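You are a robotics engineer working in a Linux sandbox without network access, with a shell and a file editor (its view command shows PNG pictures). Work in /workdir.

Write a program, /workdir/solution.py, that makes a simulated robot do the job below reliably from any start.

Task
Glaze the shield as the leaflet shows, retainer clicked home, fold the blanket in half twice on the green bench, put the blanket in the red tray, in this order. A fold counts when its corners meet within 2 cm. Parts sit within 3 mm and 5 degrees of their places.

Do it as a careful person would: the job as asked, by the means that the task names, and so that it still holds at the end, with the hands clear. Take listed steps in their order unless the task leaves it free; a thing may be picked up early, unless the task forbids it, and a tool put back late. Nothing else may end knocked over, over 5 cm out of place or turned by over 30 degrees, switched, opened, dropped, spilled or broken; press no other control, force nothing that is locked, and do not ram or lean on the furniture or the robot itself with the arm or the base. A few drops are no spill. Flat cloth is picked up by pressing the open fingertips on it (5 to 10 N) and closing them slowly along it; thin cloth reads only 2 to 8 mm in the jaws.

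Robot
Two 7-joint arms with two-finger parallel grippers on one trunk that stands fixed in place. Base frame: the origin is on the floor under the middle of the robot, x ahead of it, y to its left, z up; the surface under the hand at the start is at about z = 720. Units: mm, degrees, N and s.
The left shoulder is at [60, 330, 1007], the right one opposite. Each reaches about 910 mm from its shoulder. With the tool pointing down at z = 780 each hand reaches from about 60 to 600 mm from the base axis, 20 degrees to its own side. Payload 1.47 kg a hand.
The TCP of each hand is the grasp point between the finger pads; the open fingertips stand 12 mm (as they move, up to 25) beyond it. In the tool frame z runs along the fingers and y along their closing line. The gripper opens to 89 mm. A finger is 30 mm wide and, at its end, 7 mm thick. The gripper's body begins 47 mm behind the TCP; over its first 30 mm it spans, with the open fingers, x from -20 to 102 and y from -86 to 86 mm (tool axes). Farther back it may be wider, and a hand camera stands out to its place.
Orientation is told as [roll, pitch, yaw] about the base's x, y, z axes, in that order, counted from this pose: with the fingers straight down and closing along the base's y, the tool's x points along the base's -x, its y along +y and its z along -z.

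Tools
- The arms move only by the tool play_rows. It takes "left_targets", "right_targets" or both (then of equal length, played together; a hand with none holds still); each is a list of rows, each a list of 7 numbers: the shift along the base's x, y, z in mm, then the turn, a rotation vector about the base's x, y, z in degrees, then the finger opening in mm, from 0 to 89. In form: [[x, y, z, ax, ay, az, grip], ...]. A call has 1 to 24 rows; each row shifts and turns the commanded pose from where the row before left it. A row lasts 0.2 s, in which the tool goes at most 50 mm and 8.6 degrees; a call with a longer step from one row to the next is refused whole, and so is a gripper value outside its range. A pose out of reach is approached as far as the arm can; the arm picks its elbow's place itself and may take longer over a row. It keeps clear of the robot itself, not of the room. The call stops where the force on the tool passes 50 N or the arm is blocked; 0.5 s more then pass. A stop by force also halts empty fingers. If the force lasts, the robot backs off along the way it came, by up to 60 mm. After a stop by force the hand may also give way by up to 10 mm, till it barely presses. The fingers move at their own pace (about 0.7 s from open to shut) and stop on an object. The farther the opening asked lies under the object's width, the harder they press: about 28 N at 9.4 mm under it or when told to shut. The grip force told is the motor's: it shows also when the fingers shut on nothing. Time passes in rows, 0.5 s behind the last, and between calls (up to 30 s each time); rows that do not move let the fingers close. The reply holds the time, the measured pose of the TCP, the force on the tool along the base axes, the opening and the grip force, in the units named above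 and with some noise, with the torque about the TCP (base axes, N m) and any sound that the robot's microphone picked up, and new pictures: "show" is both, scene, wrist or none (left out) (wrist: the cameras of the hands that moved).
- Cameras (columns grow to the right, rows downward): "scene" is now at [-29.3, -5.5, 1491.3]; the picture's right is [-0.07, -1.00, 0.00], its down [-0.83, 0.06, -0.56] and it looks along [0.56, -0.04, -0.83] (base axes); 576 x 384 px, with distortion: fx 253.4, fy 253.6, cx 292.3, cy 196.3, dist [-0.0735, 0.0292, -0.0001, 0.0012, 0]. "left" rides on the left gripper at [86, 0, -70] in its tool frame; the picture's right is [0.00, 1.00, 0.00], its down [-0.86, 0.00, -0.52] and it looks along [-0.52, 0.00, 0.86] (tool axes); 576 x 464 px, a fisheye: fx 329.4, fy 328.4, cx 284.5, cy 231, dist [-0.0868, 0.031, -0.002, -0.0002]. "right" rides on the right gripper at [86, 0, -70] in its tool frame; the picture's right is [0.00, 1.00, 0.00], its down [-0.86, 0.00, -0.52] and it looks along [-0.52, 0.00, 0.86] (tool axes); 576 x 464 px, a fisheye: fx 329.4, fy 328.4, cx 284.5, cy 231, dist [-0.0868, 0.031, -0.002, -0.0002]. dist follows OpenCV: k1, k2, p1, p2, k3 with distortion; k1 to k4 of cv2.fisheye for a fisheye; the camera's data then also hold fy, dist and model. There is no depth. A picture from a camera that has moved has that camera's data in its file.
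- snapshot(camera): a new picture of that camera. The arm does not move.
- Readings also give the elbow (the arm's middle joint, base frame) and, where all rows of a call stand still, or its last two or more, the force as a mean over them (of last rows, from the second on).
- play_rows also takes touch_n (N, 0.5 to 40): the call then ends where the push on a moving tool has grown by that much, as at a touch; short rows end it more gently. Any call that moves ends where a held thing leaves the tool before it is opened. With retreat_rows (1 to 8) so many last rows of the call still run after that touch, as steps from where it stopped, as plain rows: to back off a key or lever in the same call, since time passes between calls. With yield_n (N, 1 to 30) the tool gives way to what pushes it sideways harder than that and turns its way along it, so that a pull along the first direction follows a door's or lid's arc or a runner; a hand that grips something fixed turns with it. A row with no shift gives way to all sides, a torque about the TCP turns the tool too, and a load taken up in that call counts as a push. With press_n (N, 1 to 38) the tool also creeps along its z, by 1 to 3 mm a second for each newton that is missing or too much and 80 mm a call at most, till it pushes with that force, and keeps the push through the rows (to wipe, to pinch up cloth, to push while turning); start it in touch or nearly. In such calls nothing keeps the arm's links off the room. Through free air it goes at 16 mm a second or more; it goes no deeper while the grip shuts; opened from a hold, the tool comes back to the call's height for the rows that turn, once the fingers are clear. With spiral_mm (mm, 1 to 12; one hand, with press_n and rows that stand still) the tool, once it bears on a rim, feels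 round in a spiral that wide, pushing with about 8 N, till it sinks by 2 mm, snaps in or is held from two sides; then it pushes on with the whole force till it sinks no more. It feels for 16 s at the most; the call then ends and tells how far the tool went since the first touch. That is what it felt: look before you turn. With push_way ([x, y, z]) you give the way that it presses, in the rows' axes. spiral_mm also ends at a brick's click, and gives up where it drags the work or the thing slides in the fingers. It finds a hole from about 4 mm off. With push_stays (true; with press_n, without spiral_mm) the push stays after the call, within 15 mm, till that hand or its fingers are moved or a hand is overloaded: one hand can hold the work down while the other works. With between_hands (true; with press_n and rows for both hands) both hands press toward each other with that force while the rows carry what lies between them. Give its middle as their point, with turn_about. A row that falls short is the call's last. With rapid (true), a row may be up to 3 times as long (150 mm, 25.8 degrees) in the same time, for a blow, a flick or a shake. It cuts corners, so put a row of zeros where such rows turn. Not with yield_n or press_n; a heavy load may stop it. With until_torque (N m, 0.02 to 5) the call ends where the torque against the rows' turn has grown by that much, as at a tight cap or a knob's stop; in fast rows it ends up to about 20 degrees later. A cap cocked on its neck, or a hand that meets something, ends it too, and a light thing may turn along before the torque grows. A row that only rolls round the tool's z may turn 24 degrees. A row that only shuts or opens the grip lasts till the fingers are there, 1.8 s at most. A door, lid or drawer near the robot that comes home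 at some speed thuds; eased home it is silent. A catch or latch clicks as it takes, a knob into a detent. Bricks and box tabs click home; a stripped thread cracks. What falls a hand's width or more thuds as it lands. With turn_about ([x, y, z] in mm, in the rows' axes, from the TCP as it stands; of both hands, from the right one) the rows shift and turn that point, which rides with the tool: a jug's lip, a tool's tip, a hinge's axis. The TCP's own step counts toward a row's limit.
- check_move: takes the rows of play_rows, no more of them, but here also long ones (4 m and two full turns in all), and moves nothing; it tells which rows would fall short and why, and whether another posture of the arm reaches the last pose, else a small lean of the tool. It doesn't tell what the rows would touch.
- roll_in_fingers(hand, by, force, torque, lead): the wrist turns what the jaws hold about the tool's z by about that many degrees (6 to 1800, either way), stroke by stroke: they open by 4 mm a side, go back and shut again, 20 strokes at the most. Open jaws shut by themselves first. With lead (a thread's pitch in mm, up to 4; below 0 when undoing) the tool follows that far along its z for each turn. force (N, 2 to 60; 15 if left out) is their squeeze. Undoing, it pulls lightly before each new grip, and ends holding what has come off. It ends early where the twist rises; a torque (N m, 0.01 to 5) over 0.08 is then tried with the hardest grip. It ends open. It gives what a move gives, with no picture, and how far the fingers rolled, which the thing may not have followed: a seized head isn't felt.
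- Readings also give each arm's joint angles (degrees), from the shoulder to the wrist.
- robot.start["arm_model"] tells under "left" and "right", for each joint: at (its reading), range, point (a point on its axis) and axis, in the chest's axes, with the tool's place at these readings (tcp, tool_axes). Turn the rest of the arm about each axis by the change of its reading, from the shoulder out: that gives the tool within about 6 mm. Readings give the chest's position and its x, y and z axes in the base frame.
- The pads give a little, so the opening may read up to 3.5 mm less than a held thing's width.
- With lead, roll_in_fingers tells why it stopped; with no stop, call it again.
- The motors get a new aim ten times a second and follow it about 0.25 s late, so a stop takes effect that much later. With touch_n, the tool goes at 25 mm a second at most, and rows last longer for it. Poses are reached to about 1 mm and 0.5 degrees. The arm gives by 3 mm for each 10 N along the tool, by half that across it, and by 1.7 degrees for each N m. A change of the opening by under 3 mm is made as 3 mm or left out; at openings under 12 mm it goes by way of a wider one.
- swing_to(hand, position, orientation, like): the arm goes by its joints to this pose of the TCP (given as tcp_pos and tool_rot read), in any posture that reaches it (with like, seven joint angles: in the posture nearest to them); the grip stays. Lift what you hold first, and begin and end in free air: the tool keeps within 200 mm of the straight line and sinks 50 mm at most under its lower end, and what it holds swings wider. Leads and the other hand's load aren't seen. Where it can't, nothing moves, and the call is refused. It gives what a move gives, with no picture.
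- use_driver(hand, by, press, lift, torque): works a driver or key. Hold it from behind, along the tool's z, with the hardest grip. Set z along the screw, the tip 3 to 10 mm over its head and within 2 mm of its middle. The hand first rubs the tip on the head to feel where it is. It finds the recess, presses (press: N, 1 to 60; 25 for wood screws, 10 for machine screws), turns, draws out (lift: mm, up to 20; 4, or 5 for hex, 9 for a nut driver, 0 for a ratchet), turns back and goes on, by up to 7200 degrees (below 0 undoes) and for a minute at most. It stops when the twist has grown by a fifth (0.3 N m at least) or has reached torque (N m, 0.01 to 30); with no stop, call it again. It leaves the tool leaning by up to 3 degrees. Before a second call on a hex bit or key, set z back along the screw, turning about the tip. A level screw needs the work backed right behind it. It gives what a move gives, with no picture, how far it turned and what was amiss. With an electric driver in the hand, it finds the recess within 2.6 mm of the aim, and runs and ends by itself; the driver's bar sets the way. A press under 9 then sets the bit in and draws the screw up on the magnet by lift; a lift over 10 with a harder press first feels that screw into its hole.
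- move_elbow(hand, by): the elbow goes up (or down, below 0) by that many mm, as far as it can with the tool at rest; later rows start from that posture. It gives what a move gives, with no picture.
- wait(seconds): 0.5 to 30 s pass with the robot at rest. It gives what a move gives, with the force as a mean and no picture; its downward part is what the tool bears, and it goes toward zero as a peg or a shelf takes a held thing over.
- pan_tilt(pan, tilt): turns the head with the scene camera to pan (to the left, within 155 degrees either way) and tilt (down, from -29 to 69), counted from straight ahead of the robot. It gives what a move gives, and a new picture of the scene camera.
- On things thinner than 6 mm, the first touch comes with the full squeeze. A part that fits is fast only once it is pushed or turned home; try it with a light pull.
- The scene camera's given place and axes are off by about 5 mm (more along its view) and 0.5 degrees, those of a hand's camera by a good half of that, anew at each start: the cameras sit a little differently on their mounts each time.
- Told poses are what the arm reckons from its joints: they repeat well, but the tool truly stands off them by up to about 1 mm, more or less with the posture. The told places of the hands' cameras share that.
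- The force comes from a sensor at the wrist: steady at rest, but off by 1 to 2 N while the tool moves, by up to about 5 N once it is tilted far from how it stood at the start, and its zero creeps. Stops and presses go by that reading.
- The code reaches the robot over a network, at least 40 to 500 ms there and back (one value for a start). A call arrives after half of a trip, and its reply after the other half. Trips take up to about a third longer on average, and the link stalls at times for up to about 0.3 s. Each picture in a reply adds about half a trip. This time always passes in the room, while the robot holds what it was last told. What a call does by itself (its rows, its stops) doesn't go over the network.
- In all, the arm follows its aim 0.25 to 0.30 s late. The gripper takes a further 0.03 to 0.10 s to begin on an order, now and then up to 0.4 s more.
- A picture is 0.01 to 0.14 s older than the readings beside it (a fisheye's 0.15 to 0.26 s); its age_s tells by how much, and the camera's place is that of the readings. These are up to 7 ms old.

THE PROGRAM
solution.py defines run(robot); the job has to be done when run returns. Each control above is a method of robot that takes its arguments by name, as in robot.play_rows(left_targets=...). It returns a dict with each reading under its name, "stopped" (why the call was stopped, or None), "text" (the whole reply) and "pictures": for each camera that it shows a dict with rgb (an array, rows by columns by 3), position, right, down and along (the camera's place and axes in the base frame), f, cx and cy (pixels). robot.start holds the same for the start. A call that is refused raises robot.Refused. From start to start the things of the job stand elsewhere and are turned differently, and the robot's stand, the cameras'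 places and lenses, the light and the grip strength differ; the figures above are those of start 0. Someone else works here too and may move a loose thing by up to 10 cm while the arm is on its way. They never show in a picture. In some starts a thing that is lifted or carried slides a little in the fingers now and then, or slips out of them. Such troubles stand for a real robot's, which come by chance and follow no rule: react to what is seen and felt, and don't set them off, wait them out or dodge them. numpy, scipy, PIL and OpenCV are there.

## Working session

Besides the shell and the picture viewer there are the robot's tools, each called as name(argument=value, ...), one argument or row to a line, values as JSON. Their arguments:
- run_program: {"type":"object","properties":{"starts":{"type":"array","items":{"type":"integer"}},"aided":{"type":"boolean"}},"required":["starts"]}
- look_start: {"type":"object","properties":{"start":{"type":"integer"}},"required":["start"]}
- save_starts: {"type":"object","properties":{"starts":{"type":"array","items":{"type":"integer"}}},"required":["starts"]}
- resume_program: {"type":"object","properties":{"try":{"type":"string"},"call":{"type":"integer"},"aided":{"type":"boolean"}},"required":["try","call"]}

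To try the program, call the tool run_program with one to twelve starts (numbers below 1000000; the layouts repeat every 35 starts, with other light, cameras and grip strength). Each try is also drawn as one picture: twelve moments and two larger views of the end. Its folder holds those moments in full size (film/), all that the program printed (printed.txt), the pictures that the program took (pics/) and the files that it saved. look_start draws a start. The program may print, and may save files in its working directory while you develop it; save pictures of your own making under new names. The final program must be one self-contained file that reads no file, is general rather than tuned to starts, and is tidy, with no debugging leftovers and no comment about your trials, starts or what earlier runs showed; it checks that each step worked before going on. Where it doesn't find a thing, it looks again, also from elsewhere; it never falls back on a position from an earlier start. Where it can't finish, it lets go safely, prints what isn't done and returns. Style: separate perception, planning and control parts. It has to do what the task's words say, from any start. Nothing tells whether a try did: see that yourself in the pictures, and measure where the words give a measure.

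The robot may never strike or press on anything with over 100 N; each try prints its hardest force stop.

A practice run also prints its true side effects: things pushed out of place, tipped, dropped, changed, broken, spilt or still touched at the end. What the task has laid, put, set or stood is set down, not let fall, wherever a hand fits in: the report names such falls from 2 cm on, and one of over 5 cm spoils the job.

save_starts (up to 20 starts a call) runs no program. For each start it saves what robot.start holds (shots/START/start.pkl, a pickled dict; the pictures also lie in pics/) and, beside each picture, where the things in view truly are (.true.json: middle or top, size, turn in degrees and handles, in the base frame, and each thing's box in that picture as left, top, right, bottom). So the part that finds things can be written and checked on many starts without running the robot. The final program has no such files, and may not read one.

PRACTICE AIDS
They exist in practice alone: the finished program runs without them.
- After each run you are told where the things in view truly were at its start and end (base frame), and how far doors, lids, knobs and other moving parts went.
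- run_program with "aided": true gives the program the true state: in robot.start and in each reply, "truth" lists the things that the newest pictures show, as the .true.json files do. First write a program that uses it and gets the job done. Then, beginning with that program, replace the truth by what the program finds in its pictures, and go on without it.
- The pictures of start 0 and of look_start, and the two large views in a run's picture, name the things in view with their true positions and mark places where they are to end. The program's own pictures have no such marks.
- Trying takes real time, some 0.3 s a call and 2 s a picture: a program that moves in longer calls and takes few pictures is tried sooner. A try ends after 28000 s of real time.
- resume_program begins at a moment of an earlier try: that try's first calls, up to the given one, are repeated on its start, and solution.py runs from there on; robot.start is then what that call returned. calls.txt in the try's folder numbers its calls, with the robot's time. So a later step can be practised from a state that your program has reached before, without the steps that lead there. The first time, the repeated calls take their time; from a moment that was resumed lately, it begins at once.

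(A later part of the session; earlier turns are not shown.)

```bash
cd /workdir; cat src/a_head.py src/b_cam.py src/f_reach.py src/g_clplan.py
```

```text
import copy
import itertools
from collections import namedtuple

import cv2
import numpy as np
from scipy import ndimage, optimize
from scipy.spatial.transform import Rotation

BENCH_Z = 720.0
HANDS = ("left", "right")
SIDE = {"left": 1, "right": -1}
OTHER = {"left": "right", "right": "left"}


class Trouble(Exception):
    """A step that did not work and cannot be put right."""


def note(*words):
    pass


# ---------------------------------------------------------------- geometry

def unit(v):
    v = np.asarray(v, float)
    return v / max(np.linalg.norm(v), 1e-9)


def heading(v):
    return float(np.degrees(np.arctan2(v[1], v[0])))


def towards(degrees):
    return np.array([np.cos(np.radians(degrees)), np.sin(np.radians(degrees))])


def across(v):
    return np.array([-v[1], v[0]])


def wrap(angle, period=360.0):
    return (angle + period / 2) % period - period / 2


def at(xy, z):
    return np.array([xy[0], xy[1], z], float)


def turn(rotvec):
    return Rotation.from_rotvec(rotvec, degrees=True).as_matrix()


TOOL_DOWN = np.diag([-1.0, 1.0, -1.0])


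class Pose(namedtuple("Pose", "p yaw lean")):
    """A TCP place, the turn about the fingers (not wrapped) and the fingers' lean from straight down."""

    def __new__(cls, p, yaw, lean=(0.0, 0.0)):
        return super().__new__(cls, np.array(p, float), float(yaw), np.array(lean, float))

    @classmethod
    def of(cls, p, axes, near_yaw):
        lean = unit(axes[:2, 2]) * np.degrees(np.arccos(np.clip(-axes[2, 2], -1, 1)))
        yaw = heading((turn([-lean[1], lean[0], 0]) @ axes @ TOOL_DOWN)[:, 0])
        return cls(p, near_yaw + wrap(yaw - near_yaw), lean)

    @property
    def axes(self):
        return turn([self.lean[1], -self.lean[0], 0]) @ turn([0, 0, self.yaw]) @ TOOL_DOWN

    def shifted(self, dx=0.0, dy=0.0, dz=0.0):
        return Pose(self.p + [dx, dy, dz], self.yaw, self.lean)

    def with_z(self, z):
        return Pose(at(self.p, z), self.yaw, self.lean)

    def blend(self, other, share):
        return Pose(*(a + (b - a) * share for a, b in zip(self, other)))



class Box(namedtuple("Box", "centre axes size")):
    """A rigid part: its middle, its axes as columns (along, across, up) and its measures."""

    @classmethod
    def level(cls, centre, yaw, size):
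        return cls(np.array(centre, float), turn([0, 0, yaw]), np.array(size, float))

    @property
    def yaw(self):
        return heading(self.axes[:, 0])

    @property
    def tilt(self):
        return float(np.degrees(np.arccos(np.clip(self.axes[2, 2], -1, 1))))

    def point(self, local):
        return self.centre + np.asarray(local, float) @ self.axes.T

    def local(self, point):
        return (np.asarray(point, float) - self.centre) @ self.axes

    def changed(self, change):
        """Shifted (mm) and turned (degrees) along its own axes."""
        return Box(self.point(change[:3]), self.axes @ turn(change[3:]), self.size)

    def facing(self, yaw):
        """The same box, its long axis counted the way that lies nearer to this yaw."""
        return self if abs(wrap(self.yaw - yaw)) <= 90 else self.changed([0, 0, 0, 0, 0, 180])

# -------------------------------------------------------------- perception

class Grid:
    """A level window on the bench, as a picture whose rows run along `ahead` and columns to its left."""

    def __init__(self, centre, half, step, yaw=0.0):
        self.centre, self.step = np.array(centre[:2], float), step
        self.axes = np.array([towards(yaw), towards(yaw + 90)])
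        self.shape = tuple(2 * int(round(h / step)) + 1 for h in np.broadcast_to(half, 2))
        self.middle = (np.array(self.shape) - 1) / 2
        self.xy = self.place(np.moveaxis(np.indices(self.shape), 0, -1))

    def place(self, cell):
        return self.centre + ((np.asarray(cell, float) - self.middle) * self.step) @ self.axes

    def cell(self, xy):
        return (np.asarray(xy, float)[..., :2] - self.centre) @ self.axes.T / self.step + self.middle

    def points(self, z):
        return np.dstack([self.xy, np.full(self.shape, float(z))])


class View:
    """One picture with its camera model."""

    def __init__(self, picture):
        self.rgb = np.asarray(picture["rgb"], np.float32)
        self.origin = np.array(picture["position"], float)
        u, _, vt = np.linalg.svd(np.array([picture["right"], picture["down"], picture["along"]], float))
        self.axes = u @ vt
        self.focal = np.array([picture["f"], picture.get("fy", picture["f"])], float)
        self.centre = np.array([picture["cx"], picture["cy"]], float)
        self.dist = np.array(picture.get("dist", np.zeros(5)), float)
        self.fisheye = picture.get("model") == "fisheye"

    def remounted(self, mount):
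        """The same picture from a camera shifted (mm) and turned (degrees) along its own axes."""
        other = copy.copy(self)
        other.origin, other.axes = self.origin + mount[:3] @ self.axes, turn(mount[3:]) @ self.axes
        return other

    def project(self, points):
        x, y, z = np.moveaxis((np.asarray(points, float) - self.origin) @ self.axes.T, -1, 0)
        k = self.dist
        if self.fisheye:
            r = np.hypot(x, y) + 1e-9
            t = np.minimum(np.arctan2(r, z), 1.5)
            gain = t * (1 + t ** 2 * (k[0] + t ** 2 * (k[1] + t ** 2 * (k[2] + t ** 2 * k[3])))) / r
            flat = x * gain, y * gain
        else:
            x, y = (np.clip(v / np.maximum(z, 1e-3), -2, 2) for v in (x, y))
            r2 = x * x + y * y
            gain = 1 + r2 * (k[0] + r2 * (k[1] + r2 * k[4]))
            flat = (x * gain + 2 * k[2] * x * y + k[3] * (r2 + 2 * x * x),
                    y * gain + 2 * k[3] * x * y + k[2] * (r2 + 2 * y * y))
        return np.stack(flat, -1) * self.focal + self.centre

    def sample(self, points, image=None):
        """The picture's values at a 2-d array of points; zero outside the picture."""
        uv = self.project(points).astype(np.float32)
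        return cv2.remap(self.rgb if image is None else image, uv[..., 0], uv[..., 1], cv2.INTER_LINEAR)

    def top(self, grid, z, image=None):
        return self.sample(grid.points(z), image)


def hues(rgb, blur=0.8):
    """Log ratios of red to green and of green to blue, and the brightness."""
    soft = cv2.GaussianBlur(rgb, (0, 0), blur) + 3.0
    logs = np.log(soft)
    return logs[..., 0] - logs[..., 1], logs[..., 1] - logs[..., 2], soft.max(-1)


def colour_classes(rgb):
    """Masks of the bench's, the blanket's, the tray's, the mat's and the retainer's colours."""
    rg, gb, bright = hues(rgb)
    lit = bright > 22
    green = lit & (rg < 0.02) & (gb > 0.14) & (gb < 0.6)
    if green.sum() > 0.03 * green.size:
        rg = rg - np.clip(np.median(rg[green]) + 0.13, -0.1, 0.1)
        gb = gb - np.clip(np.median(gb[green]) - 0.31, -0.1, 0.1)
        lit = bright > np.where(rg > 0.2, 0.55, 0.35) * np.median(bright[green])
    yellow = lit & (gb > 0.75) & (rg < 0.42) & (gb > 0.45 + 2.2 * rg)
    red = lit & (rg > 0.75) & (gb < 0.62 * rg)
    mat = lit & (rg > 0.36) & (rg <= 0.75) & (gb < 0.62 * rg)
    cloth = lit & (rg > 0.2) & (rg + gb > 0.56) & ~yellow & ~red & ~mat
    bench = lit & (rg <= 0.2) & (gb - rg > 0.22) & (gb < 0.75)
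    return dict(bench=bench, cloth=cloth, red=red, mat=mat, yellow=yellow)


def disc(radius):
    size = 2 * int(round(radius)) + 1
    return cv2.getStructuringElement(cv2.MORPH_ELLIPSE, (size, size))


def largest_blob(mask):
    labels, count = ndimage.label(mask)
    if not count:
        return mask
    return labels == 1 + np.argmax(np.bincount(labels.ravel())[1:])



# ---------------------------------------------------------------- planning

def shoulder(hand):
    return np.array([60.0, 330.0 * SIDE[hand], 1007.0])


def bearing(hand, p):
    return heading(np.asarray(p[:2]) - shoulder(hand)[:2])


def within_reach(hand, pose):
    """Whether the wrist stays near enough to the shoulder to leave the elbow some bend."""
    way = pose.axes[:, 2]
    out = pose.p - 247 * way - shoulder(hand)
    return np.hypot(out @ way, np.linalg.norm(np.cross(out, way)) - 76) < 636


def tip_reach(opening):
    """How far the fingertips stand beyond the TCP."""
    return float(np.interp(opening, [0, 15, 30, 50, 70, 89], [24.3, 24.8, 24.7, 22.6, 18.6, 12.0]))


def reaching(hand, tips, yaw, lean=(0.0, 0.0), way=None, opening=0.0):
    """The pose with the fingertips at this place, leaning along `way` as much more as the arm's reach asks."""
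    way = towards(bearing(hand, tips)) if way is None else way
    for extra in range(0, 62, 2):
        pose = Pose(tips, yaw, np.array(lean) + extra * way)
        pose = pose.shifted(*(-tip_reach(opening) * pose.axes[:, 2]))
        if within_reach(hand, pose):
            break
    return pose


def middle_yaw(hand, p):
    """The yaw at which the last joint stands in the middle of its range."""
    return bearing(hand, p) + 180 * SIDE[hand]


def workable_yaw(hand, p, yaw, near, period=180.0, room=155.0):
    """Of the yaws that grip alike, the nearest one that the last joint can reach."""
    middle = middle_yaw(hand, p)
    options = middle + wrap(yaw - middle, period) + period * np.arange(-2, 3)
    return float(min(options, key=lambda v: abs(v - near) + 100 * max(0, abs(v - middle) - room)))


def looking_at(hand, target, height, yaw, aside=0.0, slant=0.4):
    """The pose, `height` above a point, from which the hand's camera sees it well clear of the fingers."""
    place = target[:2] + towards(yaw) * (86 - slant * (height + 70)) + towards(yaw + 90) * aside
    return reaching(hand, at(place, target[2] + height - tip_reach(0)), yaw)


BLANKET = 391.0
PINCH_OPENING = 45.0
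PINCH_DEPTHS = {"corner": 52.0, "edge": 32.0, "side": 16.0}
HANG_YAWS = {"left": 90.0, "right": -90.0}
FREE_DEPTH = 430.0
HEM = 56.0
UNFIT = 200.0
LEDGE_LEAN = 38.0
OVERHANG = 26.0
WIDE = 80.0


def closing_yaw(hand, grip, near):
    """A side is pinched along its edge, a corner or a heap's edge across it."""
    return workable_yaw(hand, grip.xy, heading(grip.inward) + 90 * (grip.kind != "side"), near, room=165)


def pinch_pose(hand, grip, yaw, deeper=0.0, opening=PINCH_OPENING):
    """The open fingertips on the cloth. Far out the tool leans, but only about its closing line."""
    place = grip.xy + (PINCH_DEPTHS[grip.kind] + deeper) * grip.inward
    way = towards(yaw) * np.sign(towards(yaw) @ towards(bearing(hand, place)))
    pose = reaching(hand, at(place, BENCH_Z), yaw, way=way, opening=opening)
    lean = np.linalg.norm(pose.lean)
    return pose.shifted(*(way * min(2 * lean, 10)), FINGER_HALF * np.sin(np.radians(lean)))


def finger_room(pose, layout):
    """How far the open fingers stay from the tray and from the things on the left."""
    tips = pose.p + tip_reach(PINCH_OPENING) * pose.axes[:, 2]
    return min(layout.room((tips + pose.axes[:, :2] @ (x, y))[:2]) for x in (-15, 15) for y in (-30, 30))


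def grip_cost(hand, grip, layout):
    """How awkward this grip is for this hand; from UNFIT on it is not to be tried."""
    pose = pinch_pose(hand, grip, closing_yaw(hand, grip, 0))
    off_bench = max(0, layout.front + 2 - grip.xy[0]) + max(0, pose.p[0] + 70 - layout.front - FREE_DEPTH)
    lean, room = np.linalg.norm(pose.lean), finger_room(pose, layout)
    return 4 * lean + 4 * max(0, 20 - room) + 10 * off_bench + 5 * UNFIT * (lean > 30 or room < 5)


def choose_neighbour(hand, outline, layout, other):
    """The trailing corner that shares an edge with the corner in the other hand."""
    options = [(0.2 * min(sum(v.runs), 400) - abs(v.angle - 90) - 3 * v.blunt - 0.3 * (v.xy[0] - layout.front)
                - grip_cost(hand, Grip(v.xy, v.inward, "corner"), layout), Grip(v.xy, v.inward, "corner"))
               for v in outline.vertices
               if 170 < np.linalg.norm(v.xy - other[:2]) < BLANKET + 12 and v.xy[0] < other[0] - 90 and v.angle < 130]
    return max(options, key=lambda option: option[0])[1] if options else None


def tip_grips(outline):
    """Places to take a heap by, with their worth: the sharper the better."""
    for vertex in outline.vertices:
        yield 150 - max(vertex.angle, 75) - 2 * min(vertex.blunt, 15), Grip(vertex.xy, vertex.inward, "corner")
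    for index in np.flatnonzero(outline.seen)[::15]:
        yield -70, outline.edge_grip(index)


def choose_tip(outline, layout, dice):
    options = [(worth + dice() - grip_cost(hand, grip, layout) + 0.05 * SIDE[hand] * (grip.xy - outline.centre)[1],
                hand, grip) for worth, grip in tip_grips(outline) for hand in HANDS]
    return max(options, key=lambda option: option[0])[1:] if options else None


def choose_far_tip(hand, outline, layout, other):
    options = [(0.3 * worth + np.linalg.norm(grip.xy - other[:2]) - grip_cost(hand, grip, layout), grip)
               for worth, grip in tip_grips(outline) if np.linalg.norm(grip.xy - other[:2]) > 200]
    return max(options, key=lambda option: option[0])[1] if options else None


def width_of(end):
    return 0.0 if end is None else float(np.linalg.norm(end.corners["left"] - end.corners["right"]))


def inward_of(end, hand):
    """The way along the end from this hand's corner to the other one."""
    return unit(end.corners[OTHER[hand]] - end.corners[hand])


def side_grips(end, distance):
    """Grips on both side edges, this far from the end."""
    return {hand: Grip(end.corners[hand] + distance * end.sides[hand], -SIDE[hand] * across(end.sides[hand]), "side")
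            for hand in HANDS}


def is_whole(end):
    """Whether this end has about the blanket's width."""
    return abs(width_of(end) - BLANKET) < 18


def hindered(grips, layout):
    return [hand for hand, grip in grips.items() if grip_cost(hand, grip, layout) >= UNFIT]


def middle_grips(outline):
    """The middles of both sides, if the blanket lies open with all four corners out."""
    near, far = outline.end(180), outline.end(0)
    if near is None or far is None:
        return None
    lengths = [width_of(near), width_of(far), *(np.linalg.norm(far.corners[h] - near.corners[h]) for h in HANDS)]
    note("square", np.array(lengths), np.array([*near.cuts.values(), *far.cuts.values()]))
    if np.abs(np.array(lengths) - BLANKET).max() > 15 or max(*near.cuts.values(), *far.cuts.values()) > 12.5:
        return None
    return {hand: grip._replace(xy=(near.corners[hand] + far.corners[hand]) / 2 - 2 * near.sides[hand])
            for hand, grip in side_grips(near, BLANKET / 2).items()}


def needs_sweep(end):
    """The hands whose corners of this end do not lie out flat."""
    return [hand for hand in HANDS if is_whole(end) and end.cuts[hand] > 9]


def sweep_path(hand, end):
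    """A stroke along the diagonal, just clear of the flat cloth, that ends by pressing the corner down."""
    corner, inward = end.corners[hand], unit(end.sides[hand] + inward_of(end, hand))
    yaw = workable_yaw(hand, corner, heading(inward) + 90, HANG_YAWS[hand])
    lean = reaching(hand, at(corner, BENCH_Z), yaw).lean
    low = BENCH_Z + FINGER_HALF * np.sin(np.radians(np.linalg.norm(lean)))
    return [reaching(hand, at(corner + inside * inward, low + height), yaw, lean)
            for inside, height in ((72, 75), (68, 8), (14, 8), (14, 1))]


def pair_poses(centre, height, span, yaws, inward=0.0, angle=90.0):
    """Both hands' poses with their fingertips `span` apart and leaning towards each other."""
    return {hand: reaching(hand, at(centre + SIDE[hand] * towards(angle) * span / 2, BENCH_Z + height), yaws[hand],
                           -SIDE[hand] * towards(angle) * inward) for hand in HANDS}


def tandem_poses(centre, height, span, angle=0.0, opening=0.0, back=0.0):
    """The left hand beyond the right one, the cameras turned away from each other, the fingers closing sideways."""
    return {hand: reaching(hand, at(centre + SIDE[hand] * towards(angle) * span / 2, BENCH_Z + height),
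                           90 + 90 * SIDE[hand] + angle, (0, -back), np.array([0, -SIDE[hand]]), opening)
            for hand in HANDS}


def ledge_pose(place, height, opening):
    """The right hand leaning at the bench's front edge, the tip of its lower finger at this place and height."""
    jaw = np.array([np.cos(np.radians(LEDGE_LEAN)), 0, np.sin(np.radians(LEDGE_LEAN))])
    return reaching("right", at(place, BENCH_Z + height) + opening / 2 * jaw, -90, (LEDGE_LEAN, 0), opening=opening)


def lifting_path(place):
    """Poses that raise the packet by its near edge till it hangs."""
    return [reaching("right", at(place + (depth, 0), BENCH_Z + height), -90, (lean, 0))
            for depth, height, lean in ((5, 60, 35), (50, 135, 25), (115, 205, 8))]


def towing_path(tray):
    """Poses that draw the hanging packet over the tray's right rim and lay it down inside."""
    angle = wrap(heading(tray.axis), 90)
    way = towards(angle - 90)
    return [reaching("right", at(tray.centre + ahead * way, BENCH_Z + height), angle - 180, lean * way)
            for ahead, height, lean in ((0, 255, 0), (185, 250, 0), (190, 200, 0), (120, 187, 8), (40, 140, 18),
                                        (-40, 65, 24), (-70, 26, 28), (-74, 15, 28))]


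def folded_patch(outline, length, slack):
    """The outline's rectangle, if it is that of the blanket folded neatly to this length and half its width."""
    patch = outline.patch
    note("patch", patch.size, "%.3f" % patch.fill)
    neat = (np.abs(patch.size - (length + 13, BLANKET / 2 + 10)).max() < slack and patch.fill > 0.985 - 0.006 * slack)
    return patch if neat else None
```

```bash
cd /workdir; cat src/d_outline.py src/h_hands.py src/k_main.py src/dev.py src/x_a.py src/x_20.py
```

```text
Vertex = namedtuple("Vertex", "xy inward angle blunt runs index")
Grip = namedtuple("Grip", "xy inward kind")
End = namedtuple("End", "corners sides cuts")
Patch = namedtuple("Patch", "centre axis size fill")
TRAY_HALF = 135.0
TRAY_RIM_Z = BENCH_Z + 35


class Layout(namedtuple("Layout", "front left tray")):
    """The bench's front edge, and the things and the tray that bound the free strip of bench on either side."""

    @property
    def right(self):
        return self.tray.centre[1] + TRAY_HALF * np.abs(self.tray.axis).sum()

    @property
    def middle(self):
        return (np.clip(self.left, self.right + 400, self.right + 500) + self.right) / 2

    def place(self, depth, aside=0.0):
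        return np.array([self.front + depth, self.middle + aside])

    def outside_tray(self, xy):
        """How far a place lies outside the tray's walls; below zero within them."""
        beyond = np.abs(np.array([self.tray.axis, across(self.tray.axis)]) @ (xy - self.tray.centre)) - TRAY_HALF
        return np.linalg.norm(np.maximum(beyond, 0)) + min(beyond.max(), 0)

    def room(self, xy):
        return min(self.outside_tray(xy), self.left + 10 - xy[1])


def opened(mask, radius):
    return cv2.morphologyEx(mask.astype(np.uint8), cv2.MORPH_OPEN, disc(radius)) > 0


def enclose(grid, mask):
    """The smallest rectangle round a mask: its middle, its longer axis, its measures and how full it is."""
    centre, size, angle = cv2.minAreaRect(grid.xy[mask].astype(np.float32))
    size = np.array(size) + grid.step
    return Patch(np.array(centre), towards(angle + 90 * (size[1] > size[0])), np.sort(size)[::-1],
                 mask.sum() * grid.step ** 2 / size.prod())


def find_tray(view, z):
    grid = Grid(view.origin[:2] + (150, 0), (400, 700), 3.0)
    red = largest_blob(opened(colour_classes(view.top(grid, z))["red"], 1))
    return grid, red if red.sum() * grid.step ** 2 > 9000 else None


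def find_layout(view):
    grid, tray = find_tray(view, BENCH_Z)
    classes = colour_classes(view.top(grid, BENCH_Z))
    bench = opened(classes["bench"], 2)
    columns = np.flatnonzero(bench.sum(0) > 30)
    first = bench.argmax(0)[columns]
    shown = view.top(grid, BENCH_Z).max(-1)[np.maximum(first - 6, 0), columns] > 12
    if tray is None or shown.sum() < 40:
        return None
    front, right = np.percentile(grid.xy[first[shown], 0, 0], 30), np.percentile(grid.xy[tray][:, 1], 99.5)
    near = (grid.xy[..., 0] > front + 15) & (grid.xy[..., 0] < front + 420) & (grid.xy[..., 1] > right + 200)
    blanket = ndimage.binary_dilation(largest_blob(opened(classes["cloth"], 1)), disc(5))
    others = grid.xy[opened(classes["cloth"] | classes["mat"], 1) & near & ~blanket][:, 1]
    left = np.percentile(others, 1) if len(others) > 60 else right + 480
    left = np.clip(left, right + 380, right + 600)
    return Layout(front, left, enclose(*find_tray(view, TRAY_RIM_Z)))


class Outline:
    """The blanket's outline on the bench, with its corners and straight edges."""

    SPACING = 2.0

    def __init__(self, view, grid, layout, z=BENCH_Z + 2):
        self.grid, self.top = grid, view.top(grid, z)
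        classes = colour_classes(self.top)
        x, y = np.moveaxis(grid.xy, -1, 0)
        lens_stand = (y > layout.left) & (x < layout.front + 150)
        self.mask = ndimage.binary_fill_holes(largest_blob(opened(classes["cloth"] & ~lens_stand, 2.0 / grid.step)))
        self.area = self.mask.sum() * grid.step ** 2
        self.rim, self.seen, self.vertices = np.zeros((0, 2)), np.zeros(0, bool), []
        if self.area > 300:
            self.centre = grid.xy[self.mask].mean(0)
            self._trace(classes["bench"] | classes["red"] | classes["mat"] | (x < layout.front))
            self._find_vertices()

    def _trace(self, ground):
        contours = cv2.findContours(self.mask.astype(np.uint8), cv2.RETR_EXTERNAL, cv2.CHAIN_APPROX_NONE)[0]
        rim = ndimage.gaussian_filter1d(self.grid.place(max(contours, key=len)[:, 0, ::-1]), 1.0, axis=0, mode="wrap")
        if cv2.contourArea(rim.astype(np.float32), oriented=True) < 0:
            rim = rim[::-1]
        closed = np.vstack([rim, rim[:1]])
        length = np.r_[0, np.cumsum(np.linalg.norm(np.diff(closed, axis=0), axis=1))]
        marks = np.arange(0, length[-1], self.SPACING)
        self.rim = np.column_stack([np.interp(marks, length, closed[:, k]) for k in (0, 1)])
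        gap = ndimage.distance_transform_edt(~ndimage.binary_opening(ground)) * self.grid.step
        self.seen = ndimage.map_coordinates(gap, self.grid.cell(self.rim).T, order=1) < 9

    def stretch(self, index, first, last):
        """Rim points from `first` to `last` mm beyond the rim point `index`."""
        steps = np.linspace(first, last, int(abs(last - first) / self.SPACING) + 1) / self.SPACING
        return self.rim[(index + np.round(steps).astype(int)) % len(self.rim)]

    def run(self, index, way, slack=7.0):
        """How far the rim goes on straight from a rim point."""
        points = self.stretch(index, 0, way * min(420, len(self.rim) * self.SPACING / 2)) - self.rim[index]
        for count in range(8, len(points), 2):
            bow = np.abs(points[:count] @ across(unit(points[count]))).max()
            if bow > slack or not self.seen[(index + way * count) % len(self.rim)]:
                break
        return float(np.linalg.norm(points[min(count, len(points) - 1) - 2]))

    def _find_vertices(self):
        back, ahead = (np.roll(self.rim, way * 11, 0) - self.rim for way in (1, -1))
        bend = wrap(np.degrees(np.arctan2(ahead[:, 1], ahead[:, 0]) - np.arctan2(-back[:, 1], -back[:, 0])))
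        peaks = (bend == ndimage.maximum_filter1d(bend, 25, mode="wrap")) & (bend > 28)
        for index in np.flatnonzero(peaks & (ndimage.uniform_filter1d(self.seen * 1.0, 17, mode="wrap") > 0.8)):
            lines = [fit_line(self.stretch(index, way * 8, way * 44)) for way in (-1, 1)]
            angle = (heading(lines[0][1]) - heading(lines[1][1])) % 360
            meet = cross_lines(*lines) if 30 < angle < 150 else self.rim[index]
            blunt = float(np.linalg.norm(meet - self.rim[index]))
            self.vertices.append(Vertex(meet if blunt < 5 else self.rim[index],
                                        towards(heading(lines[1][1]) + angle / 2), angle, blunt,
                                        (self.run(index, -1), self.run(index, 1)), index))

    @property
    def found(self):
        return self.area > 8000

    @property
    def patch(self):
        return enclose(self.grid, self.mask)

    def edge_grip(self, index, kind="edge"):
        middle, way = fit_line(self.stretch(index, -26, 26))
        return Grip(middle, across(way), kind)

    def grip_near(self, grip, scope=50.0):
        """The same place on the rim as this outline shows it, or None."""
        if grip.kind == "corner":
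            near = [v for v in self.vertices
                    if np.linalg.norm(v.xy - grip.xy) < scope and v.inward @ grip.inward > 0.6 and v.angle < 150]
            if near:
                best = min(near, key=lambda v: np.linalg.norm(v.xy - grip.xy) + 0.5 * v.angle)
                return Grip(best.xy, best.inward, "corner")
        for index in np.argsort(np.linalg.norm(self.rim - grip.xy, axis=1)):
            if np.linalg.norm(self.rim[index] - grip.xy) > scope:
                break
            if self.seen[index] and self.edge_grip(index).inward @ grip.inward > 0.5:
                return self.edge_grip(index)
        return None

    def end(self, way):
        """The straight edge that faces this way: where it meets the sides, how they run, what the corners lack."""
        def outermost(angle):
            depth = self.rim @ towards(angle)
            return np.flatnonzero(self.seen & (depth > np.percentile(depth, 96) - 7))

        if not self.found:
            return None
        angle = max(way + np.arange(-36, 37), key=lambda angle: len(outermost(angle)))
        on_edge = outermost(angle)
        if len(on_edge) * self.SPACING < 150:
            return None
        along = self.rim[on_edge] @ across(towards(angle))
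        edge, found = fit_line(self.rim[on_edge[np.argsort(along)]]), []
        for index, step in ((on_edge[along.argmin()], -1), (on_edge[along.argmax()], 1)):
            beyond = self.stretch(index, 0, 400 * step)
            depth = np.maximum.accumulate((edge[0] - beyond) @ across(-edge[1]))
            points = beyond[(depth > 62) & (depth < 170)]
            if len(points) < 30:
                return None
            side = fit_line(points)
            if np.abs((points - side[0]) @ across(side[1])).max() > 7 or abs(side[1] @ edge[1]) > 0.3:
                return None
            corner = cross_lines(edge, side)
            found.append((corner, side[1], np.linalg.norm(self.rim - corner, axis=1).min()))
        found.sort(key=lambda entry: -entry[0][1])
        return End(*(dict(zip(HANDS, column)) for column in zip(*found)))


def fit_line(points):
    """A point of the best line, and its direction from the first point to the last."""
    middle = points.mean(0)
    way = np.linalg.svd(points - middle, full_matrices=False)[2][0]
    return middle, way if way @ (points[-1] - points[0]) >= 0 else -way


def cross_lines(first, second):
    (p, u), (q, v) = first, second
    return p + u * ((q - p) @ across(v)) / (u @ across(v))



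# ----------------------------------------------------------------- control

class Hands:
    """Moves the arms by absolute poses and keeps the newest readings."""

    def __init__(self, robot):
        self.robot, self.reply = robot, robot.start
        self.grip = {hand: float(np.clip(self.width(hand), 0, 89)) for hand in HANDS}
        self.mounts, self.sounds = {}, []

    def width(self, hand):
        return float(self.reply[hand + "_grip_width"])

    def force(self, hand):
        return np.array(self.reply[hand + "_force"], float)

    def pose(self, hand):
        p = np.array(self.reply[hand + "_tcp_pos"], float)
        axes = Rotation.from_euler("xyz", self.reply[hand + "_tool_rot"], degrees=True).as_matrix() @ TOOL_DOWN
        return Pose.of(p, axes, middle_yaw(hand, p) + SIDE[hand] * self.reply[hand + "_joint angles"][6])

    def play(self, rows, **options):
        self.reply = self.robot.play_rows(**{hand + "_targets": [[float(v) for v in row] for row in rows[hand]]
                                             for hand in rows}, **options)
        for hand in rows:
            self.grip[hand] = float(rows[hand][-1][6])
        if self.reply.get("heard"):
            self.sounds.append(str(self.reply["heard"]))
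        return self.reply["stopped"]

    def follow(self, ways, step=45.0, twist=8.4, grips=None, rest=0, show=None, **options):
        """Takes the hands together through their lists of poses; returns why it stopped, if it did."""
        grips = {**self.grip, **(grips or {})}
        now = {hand: self.pose(hand) for hand in ways}
        rows = {hand: [] for hand in ways}
        for goals in zip(*ways.values()):
            goals = dict(zip(ways, goals))
            count = int(np.ceil(max(max(np.linalg.norm(goals[h].p - now[h].p) / step,
                                        np.hypot(goals[h].yaw - now[h].yaw,
                                                 np.linalg.norm(goals[h].lean - now[h].lean)) / twist,
                                        0.5) for h in ways)))
            while True:
                leg = {h: self._rows(now[h], goals[h], count, grips[h]) for h in ways}
                if max(np.linalg.norm(row[3:6]) for h in ways for row in leg[h]) <= twist + 0.1:
                    break
                count += 1
            for hand in ways:
                rows[hand] += leg[hand]
            now = goals
        for hand in ways:
            rows[hand] += [[0] * 6 + [grips[hand]]] * rest
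        for first in range(0, len(rows[hand]), 24):
            if show and first + 24 >= len(rows[hand]):
                options["show"] = show
            stopped = self.play({h: rows[h][first:first + 24] for h in ways}, **options)
            if stopped:
                return stopped
        return None

    @staticmethod
    def _rows(start, goal, count, grip):
        poses = [start.blend(goal, k / count) for k in range(count + 1)]
        return [[*(b.p - a.p), *Rotation.from_matrix(b.axes @ a.axes.T).as_rotvec(degrees=True), grip]
                for a, b in zip(poses, poses[1:])]

    def go(self, hand, *poses, grip=None, **options):
        return self.follow({hand: poses}, grips=None if grip is None else {hand: grip}, **options)

    def hurry(self, hand, *poses, **options):
        """A quicker move for an empty hand in free air."""
        return self.go(hand, *poses, step=75.0, twist=20.0, rapid=True, **options)

    def swing(self, hand, pose):
        """Goes to a pose with the elbow up and the last joint on the side that the pose's yaw asks for."""
        like = [-SIDE[hand] * bearing(hand, pose.p), 10, 0, 110, 0, 60,
                SIDE[hand] * (pose.yaw - middle_yaw(hand, pose.p))]
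        angles = Rotation.from_matrix(pose.axes @ TOOL_DOWN).as_euler("xyz", degrees=True)
        self.reply = self.robot.swing_to(hand=hand, position=[float(v) for v in pose.p],
                                         orientation=[float(v) for v in angles], like=[float(v) for v in like])

    def lift_elbow(self, hand):
        """The tool's small errors depend on the posture, so fine work is always done with the elbow at its highest."""
        self.reply = self.robot.move_elbow(hand=hand, by=300)

    def travel(self, hand, pose, grip=None, look=False):
        """A long move of an empty hand, which also brings an elbow that has wandered back up."""
        if abs(self.reply[hand + "_joint angles"][2]) > 35:
            try:
                self.swing(hand, pose)
            except self.robot.Refused:
                pass
        return self.look_from(hand, pose, grip=grip) if look else self.hurry(hand, pose, grip=grip)

    def tips(self, hand):
        pose = self.pose(hand)
        return pose.p + tip_reach(self.width(hand)) * pose.axes[:, 2]

    def set_grip(self, grips, rate=100.0, rest=1, **options):
        count = int(np.ceil(max(abs(grips[h] - self.grip[h]) for h in grips) / rate)) or 1
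        return self.play({h: [[0] * 6 + [g] for g in [*np.linspace(self.grip[h], grips[h], count + 1)[1:]]
                              + [grips[h]] * rest] for h in grips}, **options)

    def shut_along(self, hand, poses):
        """Shuts the fingers by way of these openings, the hand at the pose given for each."""
        steps = list(poses.items())
        rows = [self._rows(a, b, 1, width)[0] for (_, a), (width, b) in zip(steps, steps[1:])]
        return self.play({hand: rows + [[0] * 7] * 3})

    def rest(self, hand, rows=2, **options):
        return self.play({hand: [[0] * 6 + [self.grip[hand]]] * rows}, **options)

    def view(self, hand):
        """The picture of the hand's camera, placed by the tool's pose and the camera's mount."""
        if hand not in self.reply.get("pictures", {}):
            self.rest(hand, show="wrist")
        view, pose = View(self.reply["pictures"][hand]), self.pose(hand)
        offset, axes = self.mounts.setdefault(hand, ((view.origin - pose.p) @ pose.axes, view.axes @ pose.axes))
        view.origin, view.axes = pose.p + pose.axes @ offset, axes @ pose.axes.T
        return view

    def remount(self, hand, change):
        offset, axes = self.mounts[hand]
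        self.mounts[hand] = offset + change[:3] @ axes, turn(change[3:]) @ axes

    def look_from(self, hand, *poses, grip=None):
        """Takes an empty hand there and looks."""
        self.hurry(hand, *poses, grip=grip, rest=3, show="wrist")
        return self.view(hand)


def raise_hands(hands):
    """Brings both hands high above their own sides, the elbows up."""
    for hand, pose in (("right", Pose([380, -400, 1100], -90)), ("left", Pose([440, 420, 1080], 180))):
        try:
            hands.swing(hand, pose)
        except hands.robot.Refused:
            hands.hurry(hand, pose)


def let_go_safely(hands):
    """Sets down whatever a hand still holds and lifts both hands clear."""
    for hand in HANDS:
        if hands.width(hand) > hands.grip[hand] + 0.9:
            hands.go(hand, hands.pose(hand).with_z(BENCH_Z + 26), step=10, touch_n=4)
            hands.set_grip({hand: min(max(hands.width(hand) + 10, PINCH_OPENING), 89)}, rate=10)
        pose = hands.pose(hand)
        hands.go(hand, pose.with_z(max(pose.p[2], BENCH_Z + 220)), step=25)


def run(robot):
    hands = Hands(robot)
    steps = [("glazing the shield", Glazier(hands).glaze),
             ("folding the blanket and laying it in the tray", Folder(hands).fold_and_stow)]
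    for index, (_, step) in enumerate(steps):
        try:
            raise_hands(hands)
            step()
        except (Trouble, robot.Refused) as trouble:
            print(f"Not done: {'; '.join(name for name, _ in steps[index:])} ({trouble})")
            break
    else:
        print("The shield is glazed and the folded blanket lies in the tray.")
    let_go_safely(hands)

# ---- development aids
import os, time, traceback, pickle
np.set_printoptions(precision=1, suppress=True, linewidth=220)
T0 = time.time()
try: START = int(os.getcwd().split('start')[-1].split('_')[0])
except Exception: START = -1
def note(*a):
    with open('log.txt', 'a') as f: print(*[('%.2f' % v if isinstance(v, (float, np.floating)) else v) for v in a], file=f)
class Spy:
    def __init__(s, robot): s._r = robot; s.start = robot.start; s.Refused = robot.Refused; s.n = 0; s.truth = robot.start.get('truth', []); s.t = robot.start['time_s']; s.seen = {}; s.keep(s.truth); s.nv = 0
    def keep(s, tr):
        for n in {t['name'] for t in tr}: s.seen[n] = [t for t in tr if t['name'] == n]
    def __getattr__(s, name):
        def call(**k):
            t0 = time.time(); r = getattr(s._r, name)(**k); s.n += 1
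            if 'truth' in r: s.truth = r['truth']; s.keep(s.truth)
            hs = [h for h in HANDS if h + '_targets' in k or k.get('hand') == h]
            line = '#%d %s %s t=%s w=%.0f(+%.0f)' % (s.n, name, {a: b for a, b in k.items() if not a.endswith('targets') and a not in ('position', 'orientation', 'like')}, r.get('time_s'), time.time() - T0, time.time() - t0)
            for h in hs:
                if h + '_tcp_pos' in r:
                    line += '\n    %s n=%d p%s r%s F%s w%s/%s q%s' % (h[0], len(k.get(h + '_targets', [])), r[h + '_tcp_pos'], r[h + '_tool_rot'], r[h + '_force'], r[h + '_grip_width'], r[h + '_gripper_force'], np.round(r[h + '_joint angles']).astype(int))
            if r.get('stopped'): line += '\n    STOP ' + r['stopped'][:200]
            extra = [l for l in r.get('text', '').split('\n') if l and not l.startswith(('left_', 'right_', 'chest', 'head', 'time_s', 'left joints', 'right joints', 'stopped'))]
            if extra: line += '\n    TEXT ' + ' | '.join(extra)[:400]
            for t in r.get('truth', []):
                if t['name'] == 'blanket' and getattr(s, 'cl', None) != t['own_corners']:
                    s.cl = t['own_corners']; line += '\n    cloth %s %s %s' % (np.array(t['own_corners']).astype(int).tolist(), t['lies_open'], t['top_z'])
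            with open('calls.log', 'a') as f: print(line, file=f)
            for c, p in r.get('pictures', {}).items():
                s.nv += 1
                d = {a: (np.asarray(b).tolist()) for a, b in p.items() if a != 'rgb'}
                d['truth'] = r.get('truth'); d['reading'] = {a: b for a, b in r.items() if a.startswith(('left_', 'right_'))}
                os.makedirs('v', exist_ok=True)
                import json; json.dump(d, open('v/%03d_%s.json' % (s.n, c), 'w')); cv2.imwrite('v/%03d_%s.png' % (s.n, c), np.asarray(p['rgb'])[..., ::-1])
            return r
        return call
    def get(s, name): return s.seen.get(name, [])
    def corners(s): return np.array(s.get('blanket')[0]['own_corners'])
    def shield(s):
        t = s.get('blanket tray')[0]['top']; return np.array([t[0] + 96, t[1] + 725.])
def guarded(fn):
    def run(robot):
        try: fn(Spy(robot))
        except BaseException: note('CRASH', traceback.format_exc())
    return run

def parts(robot): return [(u['name'][:6], u['centre'], u['yaw'], u['tilt']) for n in ('cover lens', 'filter lens', 'lens retainer', 'hand shield') for u in robot.get(n)]
def draw(o, marks=(), truth=()):
    im = o.top.astype(np.uint8)[::-1, ::-1, ::-1].copy(); H, W = im.shape[:2]
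    def px(p): c = o.grid.cell(p); return (int(W - 1 - c[1] + .5), int(H - 1 - c[0] + .5))
    for p, s in zip(o.rim, o.seen):
        if not s: cv2.circle(im, px(p), 0, (0, 0, 255), 1)
    for m in marks: cv2.circle(im, px(m), 6, (255, 0, 255), 2)
    for k, m in enumerate(truth): cv2.putText(im, str(k), (px(m)[0] - 4, px(m)[1] + 4), 0, 0.45, (0, 255, 255), 1)
    for w in (0, 180):
        e = o.end(w) if o.area > 8000 else None
        for h in (HANDS if e else ()): cv2.drawMarker(im, px(e.corners[h]), (0, 255, 0), cv2.MARKER_CROSS, 12, 1)
    for v in o.vertices:
        cv2.line(im, px(v.xy), px(v.xy + v.inward * 15), (255, 255, 0), 1)
        q = px(v.xy); cv2.putText(im, '%d/%d %d %d' % (v.angle, v.blunt, *v.runs), (min(max(q[0] - 40, 0), im.shape[1] - 110), max(q[1] - 8, 10)), 0, 0.38, (255, 255, 255), 1)
    return im
def gaps(c):
    c = np.array(c)[:, :2]; return [int(np.linalg.norm(c[a] - c[b])) for a, b in ((0, 1), (1, 2), (2, 3), (3, 0), (0, 2), (1, 3))]
class DevFolder(Folder):
    LIMIT = 1e9
    def spy(s, what, o=None, grips=()):
        r = s.hands.robot
        if what == 'turn':
            if time.time() - T0 > s.LIMIT: raise Trouble('time')
            return
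        if what in ('placed',): s.hands.play({h: [[0] * 6 + [s.hands.grip[h]]] for h in HANDS}, show='both')
        try: c = r.corners()
        except Exception: c = np.zeros((0, 3))
        note('##', what, 'call', r.n, 't', s.hands.reply['time_s'], 'w', int(time.time() - T0), c.astype(int).tolist(), gaps(c) if len(c) else '', *([s.hands.tips(h).round() for h in HANDS] if what in ('placed', 'lifted') else [o.patch.size, round(o.patch.fill, 2)] if what == 'survey' and o.area > 300 else []))
        if what == 'survey':
            os.makedirs('o', exist_ok=True); cv2.imwrite('o/%03d.png' % r.n, draw(o, [g.xy for g in grips], c))
def begin(robot):
    H = Hands(robot); note('S', robot.shield())
    H.swing('right', Pose([380, -400, 1100], -90)); H.swing('left', Pose([480, 330, 1100], 180))
    return H
def glazing(robot, H, G=None):
    G = G or Glazier(H)
    try: G.glaze()
    finally:
        G.look_at(G.pocket.centre, 100, 90); note('END', parts(robot), H.reply['time_s'])
def clear_retainer(robot, H):
    t = robot.get('lens retainer')[0]; c = np.array(t['centre']); y = workable_yaw('left', c, t['yaw'], 180); S = robot.shield()
    H.hurry('left', Pose(at(c, 830), y), grip=75); H.go('left', Pose(at(c, 748), y)); H.set_grip({'left': 38})
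    g = S + (-280, 190); H.go('left', Pose(at(c, 830), y), Pose(at(g, 830), 180), Pose(at(g, 750), 180)); H.set_grip({'left': 65}); H.hurry('left', Pose(at(g, 950), 180))

_run, _glaze = run, Glazier.glaze
def _glz(self):
    try: _glaze(self)
    finally: note('GLAZED', parts(self.hands.robot), self.hands.reply['time_s'], 'w', int(time.time() - T0))
Glazier.glaze = _glz
_Folder = Folder
Folder = DevFolder
DevFolder.LIMIT = 2300
def experiment(robot):
    DevFolder.BACK = 12 * (START % 2)
    note('S', robot.shield()); _run(robot); note('FINISHED', int(time.time() - T0))
run = guarded(experiment)
```

```bash
cd /workdir; awk '/def take_both_plies/,/def locate_tray/' runs/026_start35/solution.py
```

```text
    def take_both_plies(self, poses):
        """Pinches up the strip's two plies, then once more to get them deep into the jaws; returns what hangs below."""
        hands = self.hands
        if not self.close_on(poses, lift=12) or hands.width("right") < 4.2:
            return None
        self.spy("gripped")
        length = BLANKET / 2 - 12
        for opening in (44, 36, 30):
            hands.set_grip(dict.fromkeys(HANDS, opening), rate=20, rest=0)
            self.gather(poses, opening, 12, press=10)
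            length -= 0.44 * (opening - 6)
            self.spy("gripped")
            if self.holding() and 4.2 < hands.width("right") < 8.5:
                return length
        return None

    def smooth_out(self, poses):
        """Undoes a pinch by opening the fingers while they press on the cloth."""
        held = [hand for hand in poses if self.holding(hand)]
        if held:
            self.hands.follow({hand: [poses[hand].shifted(dz=-8)] for hand in held}, step=5, touch_n=3)
            self.hands.play({hand: [[0] * 6 + [width] for width in (0, 0, 15, 30, 45)] for hand in held}, press_n=7)
            self.let_go(*held)
            self.spy("smoothed")

    def second_fold(self, strip):
        """Lifts the strip by the middles of its long edges and lays both halves down sideways."""
        hands, layout = self.hands, self.layout
        angle = wrap(heading(strip.axis) - 90, 180)
        self.park("right")
        for inset in self.INSET + np.array([0, 6, -5]):
            span = strip.size[1] - 20 - inset
            centre = strip.centre + (inset - 20) / 2 * towards(angle) + self.DELTA * towards(angle + 90)
            poses = tandem_poses(centre, 0, span, angle, PINCH_OPENING)
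            hands.travel("left", poses["left"].shifted(dz=110), grip=PINCH_OPENING)
            hands.travel("right", poses["right"].shifted(-40, 0, 110), grip=PINCH_OPENING)
            length = self.take_both_plies(poses)
            if length is not None:
                break
            self.smooth_out(poses)
        else:
            return False
        depth = min(225, 572 - layout.front)
        start = min(190, 270 - layout.middle)
        if not self.together(tandem_poses(centre, 100, span, angle),
                             tandem_poses(layout.place(depth, start), length + 30, span), step=35):
            return False
        self.spy("lifted")
        way = ((start - 12, length + 3, 0), (start - 80, length - 20, 0), (start - 150, length - 65, 0),
               (-85, 48, 9), (-128, 22, 21), (-130, 11, 30))
        if not self.together(*(tandem_poses(layout.place(depth, aside), height, span, back=back)
                               for aside, height, back in way), step=30):
            return False
        self.spy("placed")
        self.let_go(*HANDS, opening=20)
        return True

    def locate_tray(self):
```

```bash
cd /workdir; cat src/x_21.py src/x_22.py src/x_23.py; ls runs | tail -50; cat my/f2.py; grep -n "ROUND\|patch\|survey call" runs/029_start50/log.txt | tail
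```

```text
def experiment(robot):
    H = Hands(robot); F = DevFolder(H); F.layout = Layout(333.0, 294.0, Patch(np.array([610.0, -310.0]), np.array([1.0, 0]), np.array([270., 270.]), 1))
    o = F.survey(); F.curl_down(o.end(180)); o = F.survey(); g = middle_grips(o)
    F.first_fold(g); o = F.survey(30, 380); folded_patch(o, BLANKET, 7)
    F.second_fold(o.patch); folded_patch(F.survey(60, 380), BLANKET / 2, 7)
run = guarded(experiment)

def experiment(robot):
    H = Hands(robot)
    for by in (200, 200):
        H.reply = robot.move_elbow(hand='left', by=by)
        note(H.reply['left_joint angles'], H.reply['left_elbow'], H.reply['left_tcp_pos'], H.reply['text'][:600])
    H.hurry('left', Pose([380, 440, 850], 190))
    H.hurry('left', Pose([560, 365, 800], 90))
    note(H.reply['left_joint angles'], H.reply['left_elbow'], H.reply['left_tcp_pos'])
    H.reply = robot.move_elbow(hand='left', by=200)
    note(H.reply['left_joint angles'], H.reply['left_elbow'], H.reply['left_tcp_pos'], H.reply['text'][:600])
run = guarded(experiment)

def experiment(robot):
    v = START % 3
    if v == 0: PINCH_DEPTHS['corner'] = 52.0
    if v == 1: PINCH_DEPTHS['corner'] = 68.0
    if v == 2: DevFolder.BESIDE = 48
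    DevFolder.LIMIT = 2000
    note('VARIANT', v)
    H = begin(robot); clear_retainer(robot, H); raise_hands(H)
    DevFolder(H).fold_and_stow(); note('FINISHED', int(time.time() - T0))
run = guarded(experiment)
020_start0
020_start19
020_start22
020_start30
021_start0
021_start11
021_start19
021_start22
022_start3
023_start3
024_start3
025_start3
026_start35
026_start36
026_start37
026_start38
026_start39
026_start40
026_start41
026_start42
026_start43
026_start44
026_start45
026_start46
027_start37
028_start41
029_start47
029_start48
029_start49
029_start50
029_start51
029_start52
029_start53
029_start54
029_start55
029_start56
029_start57
029_start58
030_start59
030_start60
030_start61
030_start62
030_start63
030_start64
030_start65
030_start66
030_start67
030_start68
030_start69
030_start70
import sys,glob,re
b=sys.argv[1]
for d in sorted(glob.glob('/workdir/runs/%s_start*'%b),key=lambda d:int(d.split('start')[-1])):
    k=d.split('start')[-1]
    if sys.argv[2:] and k not in sys.argv[2:]: continue
    on=False; prev=''
    for l in open(d+'/log.txt').read().split('\n'):
        if l.startswith('patch [4'): on=True; print('==',k,re.sub(r' t \S+ w \d+','',prev)[10:].replace(' ',''))
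        elif l.startswith('ROUND'): on=False
        elif on and l.startswith('pinch'):
            m=re.findall(r"\('(\w)\w+', \[(\S+), (\S+), \S+\], \[(\S+), (\S+)\], (\S+?)\)",l); print('   ',*['%s(%d,%d) lean %d w%s'%(a,float(x),float(y),float(ly),w) for a,x,y,lx,ly,w in m],end=' ')
        elif on and l.startswith('##'): print(l.split()[1],l.split()[3],re.search(r'\[\[.*?\]\]',l).group(0).replace(' ',''))
        prev=l
62:## survey call 134 t 347.90 w 1630 [[482, 36, 722], [784, 126, 738], [688, -138, 724], [712, -274, 721]] [315, 280, 138, 386, 269, 406] [401.5 338.2] 0.73
69:## survey call 145 t 384.40 w 1822 [[732, -219, 724], [745, 146, 723], [473, 172, 721], [471, -209, 735]] [365, 273, 381, 261, 469, 448] [404.  343.6] 0.94
76:## survey call 160 t 426.40 w 1971 [[682, -234, 721], [680, 159, 721], [378, 158, 622], [373, -221, 627]] [393, 302, 379, 309, 496, 488] [400.5 306. ] 0.99
78:## survey call 168 t 442.60 w 2004 [[795, -234, 721], [791, 160, 721], [399, 157, 721], [407, -220, 734]] [394, 392, 377, 388, 556, 540] [402.5 399.7] 0.98
87:## survey call 182 t 475.90 w 2167 [[417, -235, 721], [416, 160, 721], [409, 163, 723], [416, -222, 734]] [395, 7, 385, 13, 398, 382] [406.  204.3] 0.97
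88:patch [406.  204.3] 0.975
95:## survey call 197 t 508.60 w 2302 [[540, 41, 721], [566, 100, 721], [475, 49, 722], [484, 38, 721]] [64, 104, 14, 56, 65, 102] [249. 243.] 0.75
96:patch [249. 243.] 0.755
97:ROUND 1 True False
107:    strip = self.first_fold(self.flatten()) and folded_patch(self.survey(30, 380), BLANKET, slack)
```

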